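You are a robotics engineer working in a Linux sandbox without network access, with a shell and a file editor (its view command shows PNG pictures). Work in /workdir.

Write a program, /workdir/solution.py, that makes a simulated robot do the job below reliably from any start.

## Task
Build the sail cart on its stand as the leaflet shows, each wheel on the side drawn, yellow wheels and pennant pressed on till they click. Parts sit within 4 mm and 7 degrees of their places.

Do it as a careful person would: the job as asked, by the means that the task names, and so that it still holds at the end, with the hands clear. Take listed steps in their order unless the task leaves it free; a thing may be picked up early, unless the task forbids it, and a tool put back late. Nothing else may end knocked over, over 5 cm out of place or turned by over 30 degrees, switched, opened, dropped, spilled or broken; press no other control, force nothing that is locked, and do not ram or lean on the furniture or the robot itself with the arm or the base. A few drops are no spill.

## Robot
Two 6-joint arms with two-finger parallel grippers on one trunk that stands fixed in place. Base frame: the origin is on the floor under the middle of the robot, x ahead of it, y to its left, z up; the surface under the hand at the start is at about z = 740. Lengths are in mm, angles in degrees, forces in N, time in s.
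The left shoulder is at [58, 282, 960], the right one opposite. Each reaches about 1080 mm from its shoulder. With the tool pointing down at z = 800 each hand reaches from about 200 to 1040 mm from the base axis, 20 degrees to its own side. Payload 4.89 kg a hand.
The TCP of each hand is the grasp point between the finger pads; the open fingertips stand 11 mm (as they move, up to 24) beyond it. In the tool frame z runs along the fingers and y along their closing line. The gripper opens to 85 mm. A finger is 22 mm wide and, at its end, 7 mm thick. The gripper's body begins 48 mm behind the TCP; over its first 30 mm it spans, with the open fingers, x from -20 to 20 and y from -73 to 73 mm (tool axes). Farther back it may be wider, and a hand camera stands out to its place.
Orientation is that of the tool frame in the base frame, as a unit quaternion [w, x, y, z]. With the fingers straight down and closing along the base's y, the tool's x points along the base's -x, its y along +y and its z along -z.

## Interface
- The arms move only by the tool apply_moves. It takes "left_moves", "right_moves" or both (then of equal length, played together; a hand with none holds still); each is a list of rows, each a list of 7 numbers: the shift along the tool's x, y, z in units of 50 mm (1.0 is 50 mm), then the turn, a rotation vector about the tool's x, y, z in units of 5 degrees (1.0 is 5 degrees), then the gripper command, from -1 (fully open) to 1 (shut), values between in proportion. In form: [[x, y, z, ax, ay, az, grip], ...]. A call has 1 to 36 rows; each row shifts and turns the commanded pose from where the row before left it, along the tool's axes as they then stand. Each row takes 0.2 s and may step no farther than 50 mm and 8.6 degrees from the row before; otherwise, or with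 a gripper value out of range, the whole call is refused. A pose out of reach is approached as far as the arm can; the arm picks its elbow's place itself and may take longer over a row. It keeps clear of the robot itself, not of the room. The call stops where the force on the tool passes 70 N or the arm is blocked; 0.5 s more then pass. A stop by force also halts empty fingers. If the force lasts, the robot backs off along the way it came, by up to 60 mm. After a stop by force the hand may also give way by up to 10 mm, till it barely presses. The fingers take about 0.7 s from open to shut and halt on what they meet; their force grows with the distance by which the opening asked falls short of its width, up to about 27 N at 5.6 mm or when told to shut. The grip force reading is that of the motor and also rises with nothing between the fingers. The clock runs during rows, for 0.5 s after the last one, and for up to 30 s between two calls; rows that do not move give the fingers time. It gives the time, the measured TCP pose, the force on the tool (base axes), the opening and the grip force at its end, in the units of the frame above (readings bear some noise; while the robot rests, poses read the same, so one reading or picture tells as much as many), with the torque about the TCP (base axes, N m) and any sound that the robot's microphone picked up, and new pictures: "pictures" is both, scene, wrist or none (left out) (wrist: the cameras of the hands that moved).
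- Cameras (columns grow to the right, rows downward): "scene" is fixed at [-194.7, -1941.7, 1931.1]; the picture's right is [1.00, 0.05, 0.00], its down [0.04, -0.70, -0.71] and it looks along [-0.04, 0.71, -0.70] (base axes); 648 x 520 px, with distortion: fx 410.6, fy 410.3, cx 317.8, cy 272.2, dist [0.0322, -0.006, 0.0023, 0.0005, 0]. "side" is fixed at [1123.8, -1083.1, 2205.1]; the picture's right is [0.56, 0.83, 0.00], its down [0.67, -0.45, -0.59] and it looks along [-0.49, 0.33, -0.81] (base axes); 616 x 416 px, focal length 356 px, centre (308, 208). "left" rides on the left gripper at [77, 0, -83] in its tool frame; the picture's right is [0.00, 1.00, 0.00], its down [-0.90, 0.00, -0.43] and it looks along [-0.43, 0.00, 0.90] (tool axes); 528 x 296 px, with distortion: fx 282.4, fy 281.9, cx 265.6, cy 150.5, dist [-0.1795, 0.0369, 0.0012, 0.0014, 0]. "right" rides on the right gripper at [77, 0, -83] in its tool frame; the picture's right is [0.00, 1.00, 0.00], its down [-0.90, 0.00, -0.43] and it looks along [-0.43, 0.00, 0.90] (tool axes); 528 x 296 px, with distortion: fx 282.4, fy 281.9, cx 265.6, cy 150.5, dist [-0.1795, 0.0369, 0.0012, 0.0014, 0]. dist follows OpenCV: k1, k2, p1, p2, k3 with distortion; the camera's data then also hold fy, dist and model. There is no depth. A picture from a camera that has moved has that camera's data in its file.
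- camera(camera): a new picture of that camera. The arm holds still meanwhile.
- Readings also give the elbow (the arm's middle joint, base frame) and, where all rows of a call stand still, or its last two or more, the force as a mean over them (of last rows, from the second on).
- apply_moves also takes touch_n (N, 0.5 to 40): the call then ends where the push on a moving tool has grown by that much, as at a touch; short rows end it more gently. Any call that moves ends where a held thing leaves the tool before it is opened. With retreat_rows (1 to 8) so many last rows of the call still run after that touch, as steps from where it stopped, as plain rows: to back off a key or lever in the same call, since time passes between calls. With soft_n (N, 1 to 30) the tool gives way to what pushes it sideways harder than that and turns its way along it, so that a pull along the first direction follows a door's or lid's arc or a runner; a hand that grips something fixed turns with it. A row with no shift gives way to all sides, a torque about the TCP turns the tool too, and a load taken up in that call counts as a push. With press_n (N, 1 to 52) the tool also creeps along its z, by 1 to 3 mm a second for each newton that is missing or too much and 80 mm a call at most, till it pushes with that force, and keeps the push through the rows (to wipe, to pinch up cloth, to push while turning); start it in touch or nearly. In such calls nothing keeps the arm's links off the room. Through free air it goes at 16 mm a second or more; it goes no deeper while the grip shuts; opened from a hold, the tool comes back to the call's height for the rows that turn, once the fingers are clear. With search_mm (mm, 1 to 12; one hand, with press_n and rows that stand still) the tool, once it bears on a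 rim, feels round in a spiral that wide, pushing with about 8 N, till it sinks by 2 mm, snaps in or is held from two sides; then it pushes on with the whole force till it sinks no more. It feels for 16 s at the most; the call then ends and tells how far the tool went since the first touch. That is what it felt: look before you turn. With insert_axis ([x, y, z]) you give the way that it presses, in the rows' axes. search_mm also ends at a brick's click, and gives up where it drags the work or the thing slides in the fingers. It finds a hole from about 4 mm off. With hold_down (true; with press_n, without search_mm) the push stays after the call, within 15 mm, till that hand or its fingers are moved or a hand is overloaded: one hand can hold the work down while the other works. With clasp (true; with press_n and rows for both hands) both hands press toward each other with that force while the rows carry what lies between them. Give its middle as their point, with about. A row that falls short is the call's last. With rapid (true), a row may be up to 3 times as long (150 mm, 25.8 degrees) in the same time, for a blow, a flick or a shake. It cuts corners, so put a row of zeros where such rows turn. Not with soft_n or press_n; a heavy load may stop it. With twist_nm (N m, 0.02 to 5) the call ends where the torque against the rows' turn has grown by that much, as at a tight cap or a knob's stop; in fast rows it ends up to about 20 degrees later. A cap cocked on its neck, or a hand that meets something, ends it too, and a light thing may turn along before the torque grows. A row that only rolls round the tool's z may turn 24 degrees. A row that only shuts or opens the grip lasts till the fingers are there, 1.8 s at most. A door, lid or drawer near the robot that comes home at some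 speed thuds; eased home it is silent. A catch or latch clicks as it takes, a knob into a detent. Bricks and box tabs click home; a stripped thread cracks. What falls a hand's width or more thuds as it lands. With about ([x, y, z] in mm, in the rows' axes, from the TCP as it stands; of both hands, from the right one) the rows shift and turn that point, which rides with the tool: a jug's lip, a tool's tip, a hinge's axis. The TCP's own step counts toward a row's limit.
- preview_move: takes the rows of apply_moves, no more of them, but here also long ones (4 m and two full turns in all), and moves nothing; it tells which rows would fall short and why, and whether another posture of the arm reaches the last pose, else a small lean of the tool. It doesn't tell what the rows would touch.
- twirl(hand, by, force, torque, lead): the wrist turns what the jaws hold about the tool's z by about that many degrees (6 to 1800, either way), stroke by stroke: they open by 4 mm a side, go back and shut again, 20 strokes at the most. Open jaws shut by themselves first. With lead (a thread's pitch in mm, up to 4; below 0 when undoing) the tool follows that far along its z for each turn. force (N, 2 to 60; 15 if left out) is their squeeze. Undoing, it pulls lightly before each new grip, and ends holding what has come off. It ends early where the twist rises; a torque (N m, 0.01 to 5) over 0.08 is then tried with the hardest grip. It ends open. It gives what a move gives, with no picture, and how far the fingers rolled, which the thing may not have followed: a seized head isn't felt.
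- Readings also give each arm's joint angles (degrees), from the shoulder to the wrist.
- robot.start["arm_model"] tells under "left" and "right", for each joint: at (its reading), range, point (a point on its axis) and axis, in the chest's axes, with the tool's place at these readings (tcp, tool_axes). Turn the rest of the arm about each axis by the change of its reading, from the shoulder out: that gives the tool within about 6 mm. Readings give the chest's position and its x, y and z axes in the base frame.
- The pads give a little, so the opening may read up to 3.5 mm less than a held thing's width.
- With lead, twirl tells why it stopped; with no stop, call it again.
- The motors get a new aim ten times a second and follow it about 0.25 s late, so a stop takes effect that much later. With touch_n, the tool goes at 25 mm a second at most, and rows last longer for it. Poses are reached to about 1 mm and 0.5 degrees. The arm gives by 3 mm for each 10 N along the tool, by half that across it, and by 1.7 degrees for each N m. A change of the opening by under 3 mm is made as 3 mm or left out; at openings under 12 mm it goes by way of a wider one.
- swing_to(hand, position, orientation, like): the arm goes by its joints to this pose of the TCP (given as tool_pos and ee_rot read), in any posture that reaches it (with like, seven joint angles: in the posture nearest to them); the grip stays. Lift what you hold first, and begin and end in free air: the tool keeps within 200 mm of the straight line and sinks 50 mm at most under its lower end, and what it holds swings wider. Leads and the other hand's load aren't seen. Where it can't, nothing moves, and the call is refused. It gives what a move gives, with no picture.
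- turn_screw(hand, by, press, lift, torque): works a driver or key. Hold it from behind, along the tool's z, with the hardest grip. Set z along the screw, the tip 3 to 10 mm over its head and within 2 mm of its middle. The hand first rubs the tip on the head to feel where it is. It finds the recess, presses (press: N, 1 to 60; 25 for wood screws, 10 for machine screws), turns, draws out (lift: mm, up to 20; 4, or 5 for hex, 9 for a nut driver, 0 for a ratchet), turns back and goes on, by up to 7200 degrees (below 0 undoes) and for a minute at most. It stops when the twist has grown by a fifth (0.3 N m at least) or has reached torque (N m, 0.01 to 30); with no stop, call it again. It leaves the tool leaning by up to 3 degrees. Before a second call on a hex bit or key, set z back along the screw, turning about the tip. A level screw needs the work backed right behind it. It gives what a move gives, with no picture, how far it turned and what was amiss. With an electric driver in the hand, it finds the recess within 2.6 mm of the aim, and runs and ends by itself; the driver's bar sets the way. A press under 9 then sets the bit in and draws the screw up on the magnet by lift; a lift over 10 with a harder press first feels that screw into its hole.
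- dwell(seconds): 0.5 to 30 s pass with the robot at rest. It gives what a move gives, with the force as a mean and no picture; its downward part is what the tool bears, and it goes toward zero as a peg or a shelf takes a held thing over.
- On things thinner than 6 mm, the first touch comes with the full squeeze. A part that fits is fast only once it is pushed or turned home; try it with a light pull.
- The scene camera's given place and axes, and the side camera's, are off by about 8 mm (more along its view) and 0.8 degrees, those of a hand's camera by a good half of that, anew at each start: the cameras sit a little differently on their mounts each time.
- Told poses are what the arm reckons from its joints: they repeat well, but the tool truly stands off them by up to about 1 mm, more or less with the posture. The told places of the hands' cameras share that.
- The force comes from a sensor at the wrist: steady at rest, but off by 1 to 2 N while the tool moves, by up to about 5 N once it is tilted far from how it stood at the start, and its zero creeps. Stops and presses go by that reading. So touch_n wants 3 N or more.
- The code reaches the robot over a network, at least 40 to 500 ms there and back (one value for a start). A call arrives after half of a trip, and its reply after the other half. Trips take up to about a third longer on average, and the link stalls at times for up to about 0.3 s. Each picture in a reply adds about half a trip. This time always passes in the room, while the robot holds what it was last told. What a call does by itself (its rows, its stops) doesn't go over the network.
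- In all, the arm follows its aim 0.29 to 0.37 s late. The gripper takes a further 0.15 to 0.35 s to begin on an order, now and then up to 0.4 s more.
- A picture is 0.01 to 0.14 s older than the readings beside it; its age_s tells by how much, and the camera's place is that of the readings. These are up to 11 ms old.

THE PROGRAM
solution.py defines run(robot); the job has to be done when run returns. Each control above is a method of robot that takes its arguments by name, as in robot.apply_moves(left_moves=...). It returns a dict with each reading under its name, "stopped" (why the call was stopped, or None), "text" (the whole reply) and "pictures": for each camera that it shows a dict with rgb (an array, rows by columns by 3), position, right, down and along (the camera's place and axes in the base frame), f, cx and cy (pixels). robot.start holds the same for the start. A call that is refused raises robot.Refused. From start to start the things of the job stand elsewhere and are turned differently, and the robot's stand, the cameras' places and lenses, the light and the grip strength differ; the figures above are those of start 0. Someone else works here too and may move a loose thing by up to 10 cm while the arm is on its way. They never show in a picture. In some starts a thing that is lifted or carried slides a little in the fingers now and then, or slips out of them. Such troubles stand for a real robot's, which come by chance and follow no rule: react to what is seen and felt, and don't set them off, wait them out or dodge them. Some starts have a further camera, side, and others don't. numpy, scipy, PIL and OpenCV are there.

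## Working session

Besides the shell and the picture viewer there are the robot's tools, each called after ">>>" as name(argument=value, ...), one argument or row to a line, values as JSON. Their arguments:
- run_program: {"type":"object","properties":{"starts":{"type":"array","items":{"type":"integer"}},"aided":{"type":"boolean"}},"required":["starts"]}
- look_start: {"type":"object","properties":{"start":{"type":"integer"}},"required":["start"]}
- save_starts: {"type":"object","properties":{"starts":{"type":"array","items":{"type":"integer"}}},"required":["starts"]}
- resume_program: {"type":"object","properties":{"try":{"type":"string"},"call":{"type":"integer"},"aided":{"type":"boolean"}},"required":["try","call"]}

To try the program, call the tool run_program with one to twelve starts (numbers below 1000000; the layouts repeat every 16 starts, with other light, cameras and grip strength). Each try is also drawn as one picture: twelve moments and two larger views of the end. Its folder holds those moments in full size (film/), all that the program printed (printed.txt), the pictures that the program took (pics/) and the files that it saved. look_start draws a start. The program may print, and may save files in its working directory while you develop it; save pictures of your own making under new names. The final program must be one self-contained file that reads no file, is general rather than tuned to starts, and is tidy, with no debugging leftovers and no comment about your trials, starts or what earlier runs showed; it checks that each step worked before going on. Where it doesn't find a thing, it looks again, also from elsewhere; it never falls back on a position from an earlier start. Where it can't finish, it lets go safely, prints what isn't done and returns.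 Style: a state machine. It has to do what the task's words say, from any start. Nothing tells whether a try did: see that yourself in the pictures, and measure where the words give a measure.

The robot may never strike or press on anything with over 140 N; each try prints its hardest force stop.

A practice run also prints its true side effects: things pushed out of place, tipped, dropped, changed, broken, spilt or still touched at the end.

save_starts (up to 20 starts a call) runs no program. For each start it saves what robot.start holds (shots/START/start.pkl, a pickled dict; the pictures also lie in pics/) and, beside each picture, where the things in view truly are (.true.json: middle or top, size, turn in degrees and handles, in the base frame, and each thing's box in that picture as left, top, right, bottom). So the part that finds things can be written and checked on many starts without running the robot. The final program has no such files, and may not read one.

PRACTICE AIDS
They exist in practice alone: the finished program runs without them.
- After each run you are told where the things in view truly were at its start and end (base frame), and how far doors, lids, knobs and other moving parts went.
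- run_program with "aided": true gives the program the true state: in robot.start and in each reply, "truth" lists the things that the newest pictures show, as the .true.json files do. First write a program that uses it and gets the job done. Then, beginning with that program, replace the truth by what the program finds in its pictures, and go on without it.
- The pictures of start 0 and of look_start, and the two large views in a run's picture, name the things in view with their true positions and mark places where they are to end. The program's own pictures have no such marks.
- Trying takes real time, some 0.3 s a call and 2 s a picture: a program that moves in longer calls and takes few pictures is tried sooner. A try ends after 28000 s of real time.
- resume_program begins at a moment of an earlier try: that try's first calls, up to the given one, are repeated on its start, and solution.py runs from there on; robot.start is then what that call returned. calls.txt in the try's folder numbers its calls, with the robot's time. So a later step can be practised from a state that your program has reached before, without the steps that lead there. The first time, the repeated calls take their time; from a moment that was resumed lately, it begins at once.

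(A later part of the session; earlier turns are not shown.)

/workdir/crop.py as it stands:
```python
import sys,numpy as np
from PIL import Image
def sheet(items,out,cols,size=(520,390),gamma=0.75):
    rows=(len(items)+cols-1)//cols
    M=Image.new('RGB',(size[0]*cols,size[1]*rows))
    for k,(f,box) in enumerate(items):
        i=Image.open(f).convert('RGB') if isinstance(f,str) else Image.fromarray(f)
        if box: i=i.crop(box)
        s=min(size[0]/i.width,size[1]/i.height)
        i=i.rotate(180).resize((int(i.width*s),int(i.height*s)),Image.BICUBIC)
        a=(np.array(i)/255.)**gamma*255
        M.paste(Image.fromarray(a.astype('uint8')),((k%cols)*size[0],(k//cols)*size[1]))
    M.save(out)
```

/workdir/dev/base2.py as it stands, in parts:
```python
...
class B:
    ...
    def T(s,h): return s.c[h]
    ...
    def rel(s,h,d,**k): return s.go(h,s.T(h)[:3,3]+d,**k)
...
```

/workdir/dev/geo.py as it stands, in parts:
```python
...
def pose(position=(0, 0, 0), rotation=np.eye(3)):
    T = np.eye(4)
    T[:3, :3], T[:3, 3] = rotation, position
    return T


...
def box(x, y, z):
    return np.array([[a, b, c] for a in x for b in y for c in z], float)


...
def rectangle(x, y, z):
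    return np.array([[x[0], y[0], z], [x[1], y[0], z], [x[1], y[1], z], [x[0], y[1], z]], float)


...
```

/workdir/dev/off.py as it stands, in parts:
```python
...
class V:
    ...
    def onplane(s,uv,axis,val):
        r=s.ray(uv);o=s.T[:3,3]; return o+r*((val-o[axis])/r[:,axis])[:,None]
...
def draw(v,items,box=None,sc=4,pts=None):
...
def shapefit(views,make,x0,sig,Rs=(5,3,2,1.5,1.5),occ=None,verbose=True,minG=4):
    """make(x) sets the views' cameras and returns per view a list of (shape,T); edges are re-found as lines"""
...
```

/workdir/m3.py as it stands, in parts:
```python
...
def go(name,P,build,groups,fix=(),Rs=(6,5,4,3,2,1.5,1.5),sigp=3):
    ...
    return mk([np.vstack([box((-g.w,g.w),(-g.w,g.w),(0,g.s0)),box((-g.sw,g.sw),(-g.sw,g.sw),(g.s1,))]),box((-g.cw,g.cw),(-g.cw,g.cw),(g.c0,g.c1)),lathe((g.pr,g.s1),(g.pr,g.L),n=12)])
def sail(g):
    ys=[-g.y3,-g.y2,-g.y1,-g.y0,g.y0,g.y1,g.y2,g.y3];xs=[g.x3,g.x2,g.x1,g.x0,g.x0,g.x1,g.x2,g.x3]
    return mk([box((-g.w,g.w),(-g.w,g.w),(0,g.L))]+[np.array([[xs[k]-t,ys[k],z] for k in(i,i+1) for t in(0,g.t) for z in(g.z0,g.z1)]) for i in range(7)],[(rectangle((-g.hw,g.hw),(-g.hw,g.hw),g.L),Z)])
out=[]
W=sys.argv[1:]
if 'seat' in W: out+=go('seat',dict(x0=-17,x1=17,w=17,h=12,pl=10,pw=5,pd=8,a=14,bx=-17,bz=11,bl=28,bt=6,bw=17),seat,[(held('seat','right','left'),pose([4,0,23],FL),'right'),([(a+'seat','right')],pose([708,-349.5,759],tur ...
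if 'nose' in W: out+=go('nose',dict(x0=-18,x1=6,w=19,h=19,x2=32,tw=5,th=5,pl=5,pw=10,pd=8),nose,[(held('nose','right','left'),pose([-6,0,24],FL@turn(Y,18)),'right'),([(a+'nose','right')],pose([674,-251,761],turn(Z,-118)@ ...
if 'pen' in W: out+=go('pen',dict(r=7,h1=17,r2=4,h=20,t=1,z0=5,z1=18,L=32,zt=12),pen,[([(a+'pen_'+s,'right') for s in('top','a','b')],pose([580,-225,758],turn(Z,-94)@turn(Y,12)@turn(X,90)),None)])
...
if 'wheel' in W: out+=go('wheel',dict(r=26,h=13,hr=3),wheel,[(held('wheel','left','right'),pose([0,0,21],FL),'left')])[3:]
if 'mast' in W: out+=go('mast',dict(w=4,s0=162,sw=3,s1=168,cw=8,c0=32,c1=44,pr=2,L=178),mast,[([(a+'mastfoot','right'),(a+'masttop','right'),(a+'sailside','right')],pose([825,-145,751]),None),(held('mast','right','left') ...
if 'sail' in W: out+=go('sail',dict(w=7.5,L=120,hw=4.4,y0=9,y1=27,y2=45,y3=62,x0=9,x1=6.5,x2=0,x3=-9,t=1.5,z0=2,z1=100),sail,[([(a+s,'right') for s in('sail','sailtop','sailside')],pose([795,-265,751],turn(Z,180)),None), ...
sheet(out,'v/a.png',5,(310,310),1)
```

View /workdir/v/a.png

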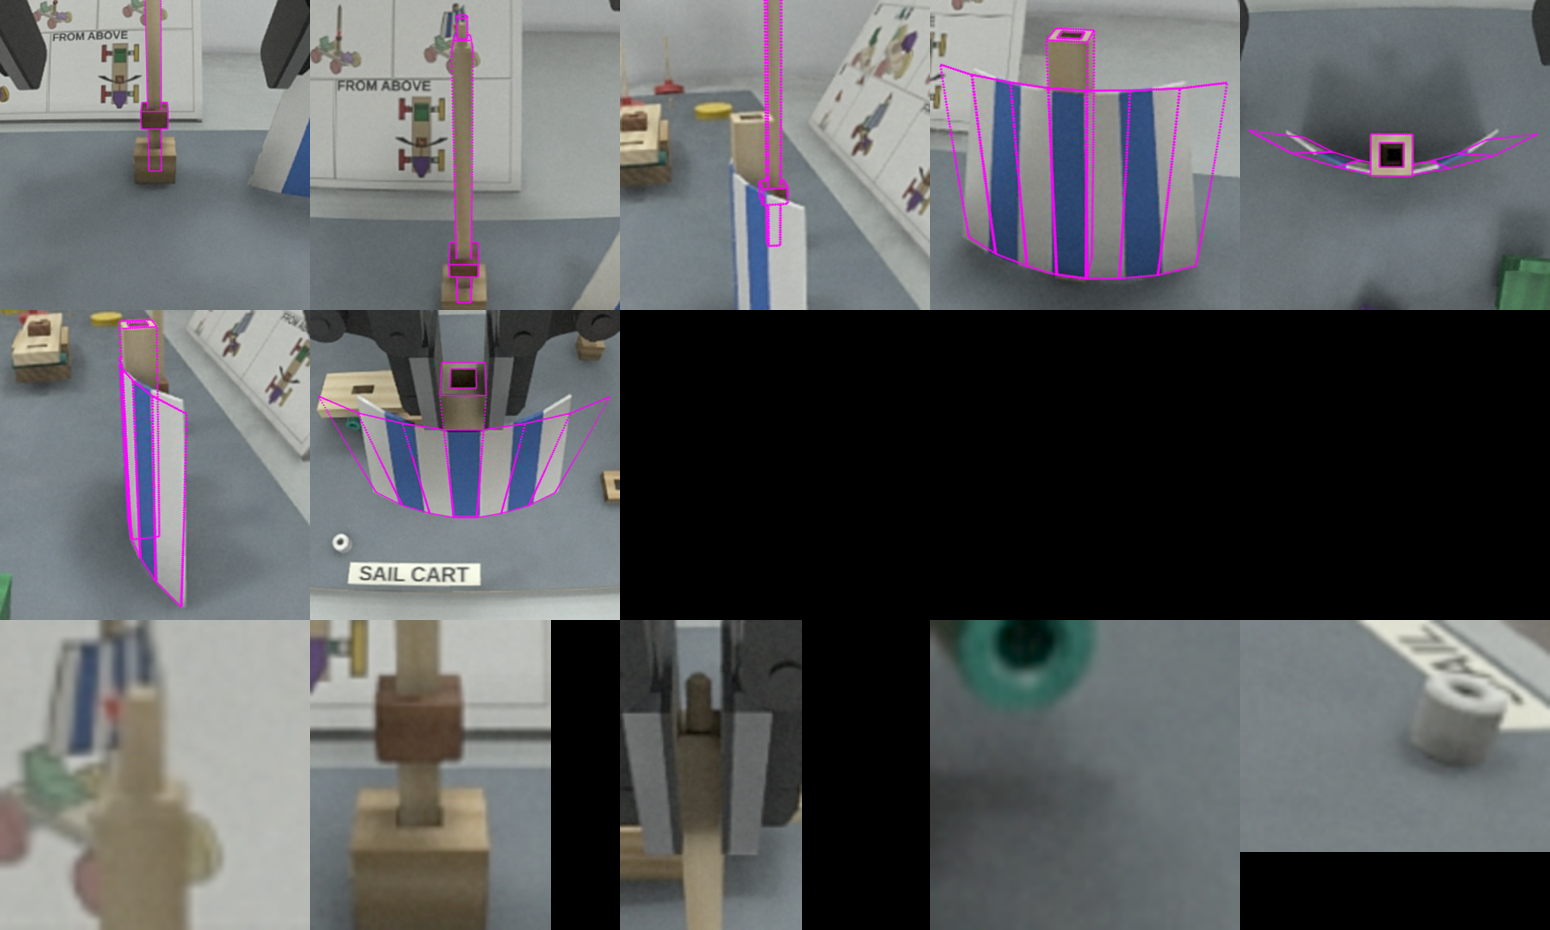

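```bash
cd /workdir; python3 - <<'E'
s=open('m3.py').read()
i=s.index('def sail(g):');j=s.index('out=[]\nW=')
s=s[:i]+'''def sail(g):
    ys=[-g.y3,-g.y2,-g.y1,-g.y0,g.y0,g.y1,g.y2,g.y3];xs=[g.x3,g.x2,g.x1,g.x0,g.x0,g.x1,g.x2,g.x3]
    yt=[-g.u3,-g.u2,-g.u1,-g.u0,g.u0,g.u1,g.u2,g.u3];xt=[g.v3,g.v2,g.v1,g.x0,g.x0,g.v1,g.v2,g.v3]
    return mk([box((-g.w,g.w),(-g.w,g.w),(0,g.L))]+[np.array([[X_[k]-t,Y_[k],z] for k in(i,i+1) for t in(0,1.2) for X_,Y_,z in((xs,ys,g.z0),(xt,yt,g.z1))]) for i in range(7)],[(rectangle((-g.hw,g.hw),(-g.hw,g.hw),g.L),Z)])
def fixt(g):
    return mk([box((g.ax-g.aw,g.ax+g.aw),(g.ay-g.al,g.ay+g.al),(0,g.h)),box((g.bx-g.al,g.bx+g.al),(g.by-g.aw,g.by+g.aw),(0,g.h)),box((100-g.mw,100+g.mw),(-190-g.mw,-190+g.mw),(0,g.mh)),box((-170,170),(-420,420),(-g.t,0))])
'''+s[j:]
s=s.replace("y0=9,y1=27,y2=45,y3=62,x0=9,x1=6.5,x2=0,x3=-9,t=1.5,z0=2,z1=100","y0=9,y1=26.5,y2=44.5,y3=62,x0=8.5,x1=6,x2=0,x3=-9,u0=6,u1=18,u2=30,u3=42,v1=6,v2=0,v3=-9,z0=2,z1=102")
s=s.replace("pose([-2,0,129],FL),'right')])[:4]","pose([-1,0,130],FL),'right')],fix=('L',))[:7]")
s=s.replace("c0=32,c1=44,pr=2,L=178),mast","c0=35,c1=45,pr=2,L=178),mast").replace("pose([0,0,169],FL),'right')])[:3]","pose([0,0,169],FL),'right')],fix=('L',))[3:5]")
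s=s.replace("sheet(out,","if 'fixt' in W: out+=go('fixt',dict(ax=-80,ay=-195,aw=12,al=17,h=10,bx=-80,by=-267,mw=11,mh=20,t=11),fixt,[([(a+s,'right') for s in('nose','pen_a','mastfoot','masttop','pen_top')]+[(b+'cr%d'%i,'right') for i in (0,3,4)],pose([725,45,751]),None)])[-1:]\nsheet(out,")
open('m3.py','w').write(s)
E
python3 m3.py mast sail fixt; python3 - <<'E'
from dev.off import *
cR=np.load('v/calR.npy');cL=np.load('v/calL.npy')
d=pickle.load(open('shots/0/start.pkl','rb'))
v=V(d['pictures']['right']);v.set(cR)
print('frames',v.onplane(np.array([[461,124],[367,124],[267,124]])/1.5,2,761)-[725,45,751])
print('label',v.onplane(np.array([[618,31],[724,42],[719,62],[615,52]])/1.5,2,751)-[725,45,751])
v=V(d['pictures']['left']);v.set(cL)
print('pins',v.onplane(np.array([[1247-792,287],[1293-792,287]])/1.5,2,756)-[725,45,751])
print('table',v.onplane(np.array([[1557-792,90],[1100-792,63],[1450-792,360]])/1.5,2,740)-[725,45,751])
v=V('runs/003_start0/masttop.pkl');v.set(cR)
print('mast',v.onplane([[263,203],[263,190],[263,184]],0,825)-[0,0,751])
E
```

```text
mast {'w': 4.03, 's0': 167.05, 'sw': 2.99, 's1': 169.54, 'cw': 7.93, 'c0': 36.12, 'c1': 47.17, 'pr': 1.92, 'L': 178.0}
   sd [0.02 0.77 0.09 0.15 0.06 0.27 0.24 0.05 0.  ] [-0.69 -0.23 -0.   -0.03  0.13 -0.46  0.36  0.11  1.01 -0.   -0.04  0.29]
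sail {'w': 7.47, 'L': 120.0, 'hw': 4.37, 'y0': 8.87, 'y1': 26.8, 'y2': 44.44, 'y3': 62.37, 'x0': 8.51, 'x1': 5.41, 'x2': -0.41, 'x3': -9.39, 'u0': 6.17, 'u1': 18.99, 'u2': 31.4, 'u3': 44.12, 'v1': 5.48, 'v2': -0.23, 'v3': -9.48, 'z0': 3.42, 'z1': 100.3}
   sd [0.02 0.   0.04 0.05 0.04 0.06 0.08 0.07 0.11 0.1  0.12 0.05 0.04 0.04 0.06 0.06 0.06 0.07 0.14 0.07] [ 0.8   0.31  0.35  0.01 -0.11  0.   -0.45 -0.13  1.91 -0.12 -0.25  0.16]
fixt {'ax': -79.84, 'ay': -194.3, 'aw': 14.01, 'al': 14.54, 'h': 9.86, 'bx': -84.06, 'by': -270.06, 'mw': 12.85, 'mh': 21.14, 't': 11.87}
   sd [0.11 0.13 0.04 0.08 0.05 0.11 0.11 0.04 0.08 0.13] [-0.72 -0.2  -0.03  0.02  0.11 -0.03]
frames [[ -80.65 -189.91   10.  ]
 [ -80.56 -270.49   10.  ]
 [ -82.31 -357.73   10.  ]]
label [[-165.06  -54.59    0.  ]
 [-166.33   55.41    0.  ]
 [-147.75   54.19    0.  ]
 [-146.95  -54.87    0.  ]]
pins [[ 30.2  297.9    5.  ]
 [ 30.78 350.91   5.  ]]
table [[-206.05  636.95  -11.  ]
 [-210.04  147.15  -11.  ]
 [ 173.62  606.44  -11.  ]]
mast [[ 825.   -147.06  177.9 ]
 [ 825.   -147.04  170.47]
 [ 825.   -147.03  166.93]]
```

View /workdir/v/a.png

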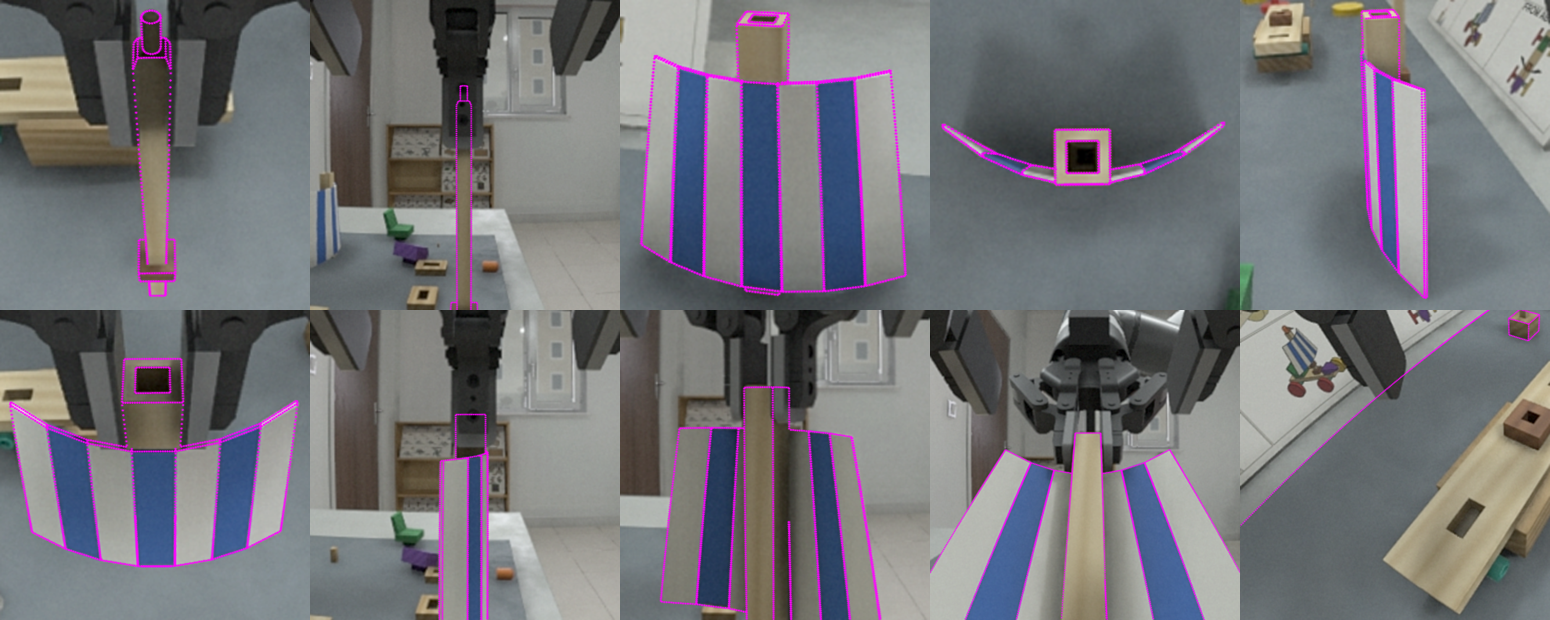

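```bash
cd /workdir
cat > m4.py <<'E'
from dev.off import *
import json,glob
from crop import sheet
c=np.load('v/calL.npy');out=[]
for w in(85,52,30,14,0):
    v=V('runs/004_start0/f%d.pkl'%w);v.set(c);o=v.p['reading']['left_opening']
    def make(x):
        return [[(mk([box((x[0]-x[1],x[0]+x[1]),(x[2]+s*(o/2+x[3]+.01),x[2]+s*(o/2+x[4])),(x[5]-37.5,x[5])) for s in(-1,1)]),v.tool)]]
    x,sd=shapefit([v],make,[0,11,0,0,6.5,-32.4+np.sqrt(57.3**2-(o/2-5.1)**2)],[.3,.01,1,.5,1,2],(4,3,2,1.5),verbose=False)
    print(o,x,sd); out.append((draw(v,make(x)[0],(264-int(o*1.5+50),170,264,296),3),None))
sheet(out[:3],'v/a.png',3,(500,380),.6)
# colours
pts={'cart wheel':[0,0,6],'cart nose':[0,0,10],'cart seat':[0,0,-3],'mast pennant':[-12,0,0],'wheel axle':[17,0,-39],'cart chassis':[-15,0,6],'axle bead':[0,0,0]}
S={}
for s in range(16):
    d=pickle.load(open(f'shots/{s}/start.pkl','rb'))
    for h in('left','right'):
        v=V(d['pictures'][h]);th=json.load(open(f'shots/{s}/pics/000_{h}.true.json'))['things']
        hsv=cv2.cvtColor(v.img/255,cv2.COLOR_RGB2HSV)
        m=(hsv[...,0]>170)&(hsv[...,0]<250)&(hsv[...,1]>.05)&(hsv[...,1]<.5)&(hsv[...,2]>.2)
        bc=np.median(v.img[m],0);print(s,h,bc.round(),(bc/bc[1]).round(2),end=' | ' if h=='left' else '\n')
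        hsv=cv2.cvtColor((v.img/bc*[92,103,112]).astype('float32')/255,cv2.COLOR_RGB2HSV)
        for t in th:
            if t['name'] in pts and 'box' in t:
                b=t['box'];r=hsv[b[1]:b[3],b[0]:b[2]].reshape(-1,3);r=r[r[:,1]>np.percentile(r[:,1],75)] if len(r) else r
                if len(r)>5:S.setdefault(t['name'],[]).append(np.median(r,0))
for k,a in S.items():
    a=np.array(a);a[:,0]=(a[:,0]+30)%360-30;print(k,len(a),np.percentile(a,[0,10,50,90,100],axis=0).T.round(2).tolist())
E
python3 m4.py | sed 's/0000[0-9]*\|9999[0-9]*//g' | cut -c1-330
```

```text
85.3 [-0.06 11.    0.06  0.17  6.83 10.78] [0.19 0.01 0.03 0.1  0.15 0.17]
52.4 [-0.04 11.    0.06  0.09  6.72 20.5 ] [0.23 0.01 0.02 0.08 0.12 0.23]
30.4 [-0.03 11.    0.04  0.08  6.69 23.51] [0.25 0.01 0.03 0.05 0.09 0.24]
14.4 [ 0.01 11.   -0.06  0.15  6.59 24.2 ] [0.26 0.01 0.04 0.04 0.07 0.27]
0.0 [-0.03 11.    0.02  0.51  5.74 23.82] [0.29 0.01 0.04 0.04 0.04 0.32]
0 left [73. 80. 83.] [0.91 1.   1.03] | 0 right [ 98. 108. 113.] [0.9  1.   1.04]
1 left [71. 76. 77.] [0.93 1.   1.02] | 1 right [ 84.  97. 103.] [0.87 1.   1.06]
2 left [ 90. 102. 104.] [0.88 1.   1.01] | 2 right [ 98. 112. 117.] [0.88 1.   1.04]
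3 left [138. 157. 162.] [0.88 1.   1.03] | 3 right [121. 132. 132.] [0.91 1.   1.  ]
4 left [84. 89. 89.] [0.94 1.   0.99] | 4 right [ 96. 102. 103.] [0.94 1.   1.  ]
5 left [91. 98. 99.] [0.93 1.   1.  ] | 5 right [70. 74. 76.] [0.94 1.   1.02]
6 left [ 81.  94. 100.] [0.86 1.   1.07] | 6 right [ 94. 109. 118.] [0.86 1.   1.08]
7 left [104. 113. 111.] [0.93 1.   0.99] | 7 right [ 93. 103. 109.] [0.9  1.   1.05]
8 left [nan nan nan] [nan nan nan] | 8 right [117. 132. 132.] [0.88 1.   1.  ]
9 left [ 97. 118. 123.] [0.82 1.   1.04] | 9 right [107. 114. 114.] [0.94 1.   1.  ]
10 left [ 97. 109. 115.] [0.89 1.   1.05] | 10 right [125. 141. 148.] [0.89 1.   1.05]
11 left [83. 91. 95.] [0.91 1.   1.05] | 11 right [61. 70. 88.] [0.87 1.   1.26]
12 left [106. 117. 125.] [0.9  1.   1.06] | 12 right [ 98. 106. 116.] [0.92 1.   1.09]
13 left [82. 92. 92.] [0.89 1.   1.  ] | 13 right [ 85.  98. 102.] [0.87 1.   1.03]
14 left [101. 116. 122.] [0.87 1.   1.05] | 14 right [106. 121. 123.] [0.87 1.   1.02]
15 left [87. 94. 95.] [0.93 1.   1.  ] | 15 right [88. 95. 96.] [0.93 1.   1.01]
wheel axle 46 [[-5.47, -1.3, 1.54, 2.87, 7.14], [0.46, 0.54, 0.65, 0.7, 0.82], [0.31, 0.42, 0.58, 0.67, 1.09]]
axle bead 39 [[47.64, 159.53, 201.62, 205.08, 206.12], [0.05, 0.07, 0.12, 0.15, 0.3], [0.28, 0.32, 0.35, 0.42, 0.77]]
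cart nose 18 [[179.02, 242.42, 261.85, 262.89, 299.04], [0.06, 0.29, 0.51, 0.53, 0.54], [0.42, 0.47, 0.61, 0.65, 0.69]]
cart wheel 46 [[44.76, 49.08, 50.06, 51.03, 175.59], [0.06, 0.59, 0.75, 0.77, 0.84], [0.38, 0.59, 0.73, 0.9, 1.35]]
cart chassis 29 [[36.77, 36.96, 37.81, 40.35, 42.84], [0.3, 0.34, 0.38, 0.42, 0.59], [0.33, 0.36, 0.42, 0.5, 0.64]]
cart seat 23 [[108.56, 132.5, 136.32, 138.33, 198.52], [0.07, 0.46, 0.51, 0.57, 0.6], [0.2, 0.23, 0.34, 0.52, 0.71]]
mast pennant 15 [[21.33, 23.28, 24.17, 25.64, 26.94], [0.48, 0.52, 0.64, 0.7, 0.72], [0.55, 0.6, 0.68, 0.92, 1.26]]
numpy/_core/fromnumeric.py:3860: RuntimeWarning: Mean of empty slice.
  return _methods._mean(a, axis=axis, dtype=dtype,
numpy/_core/_methods.py:136: RuntimeWarning: invalid value encountered in divide
  ret = um.true_divide(
```

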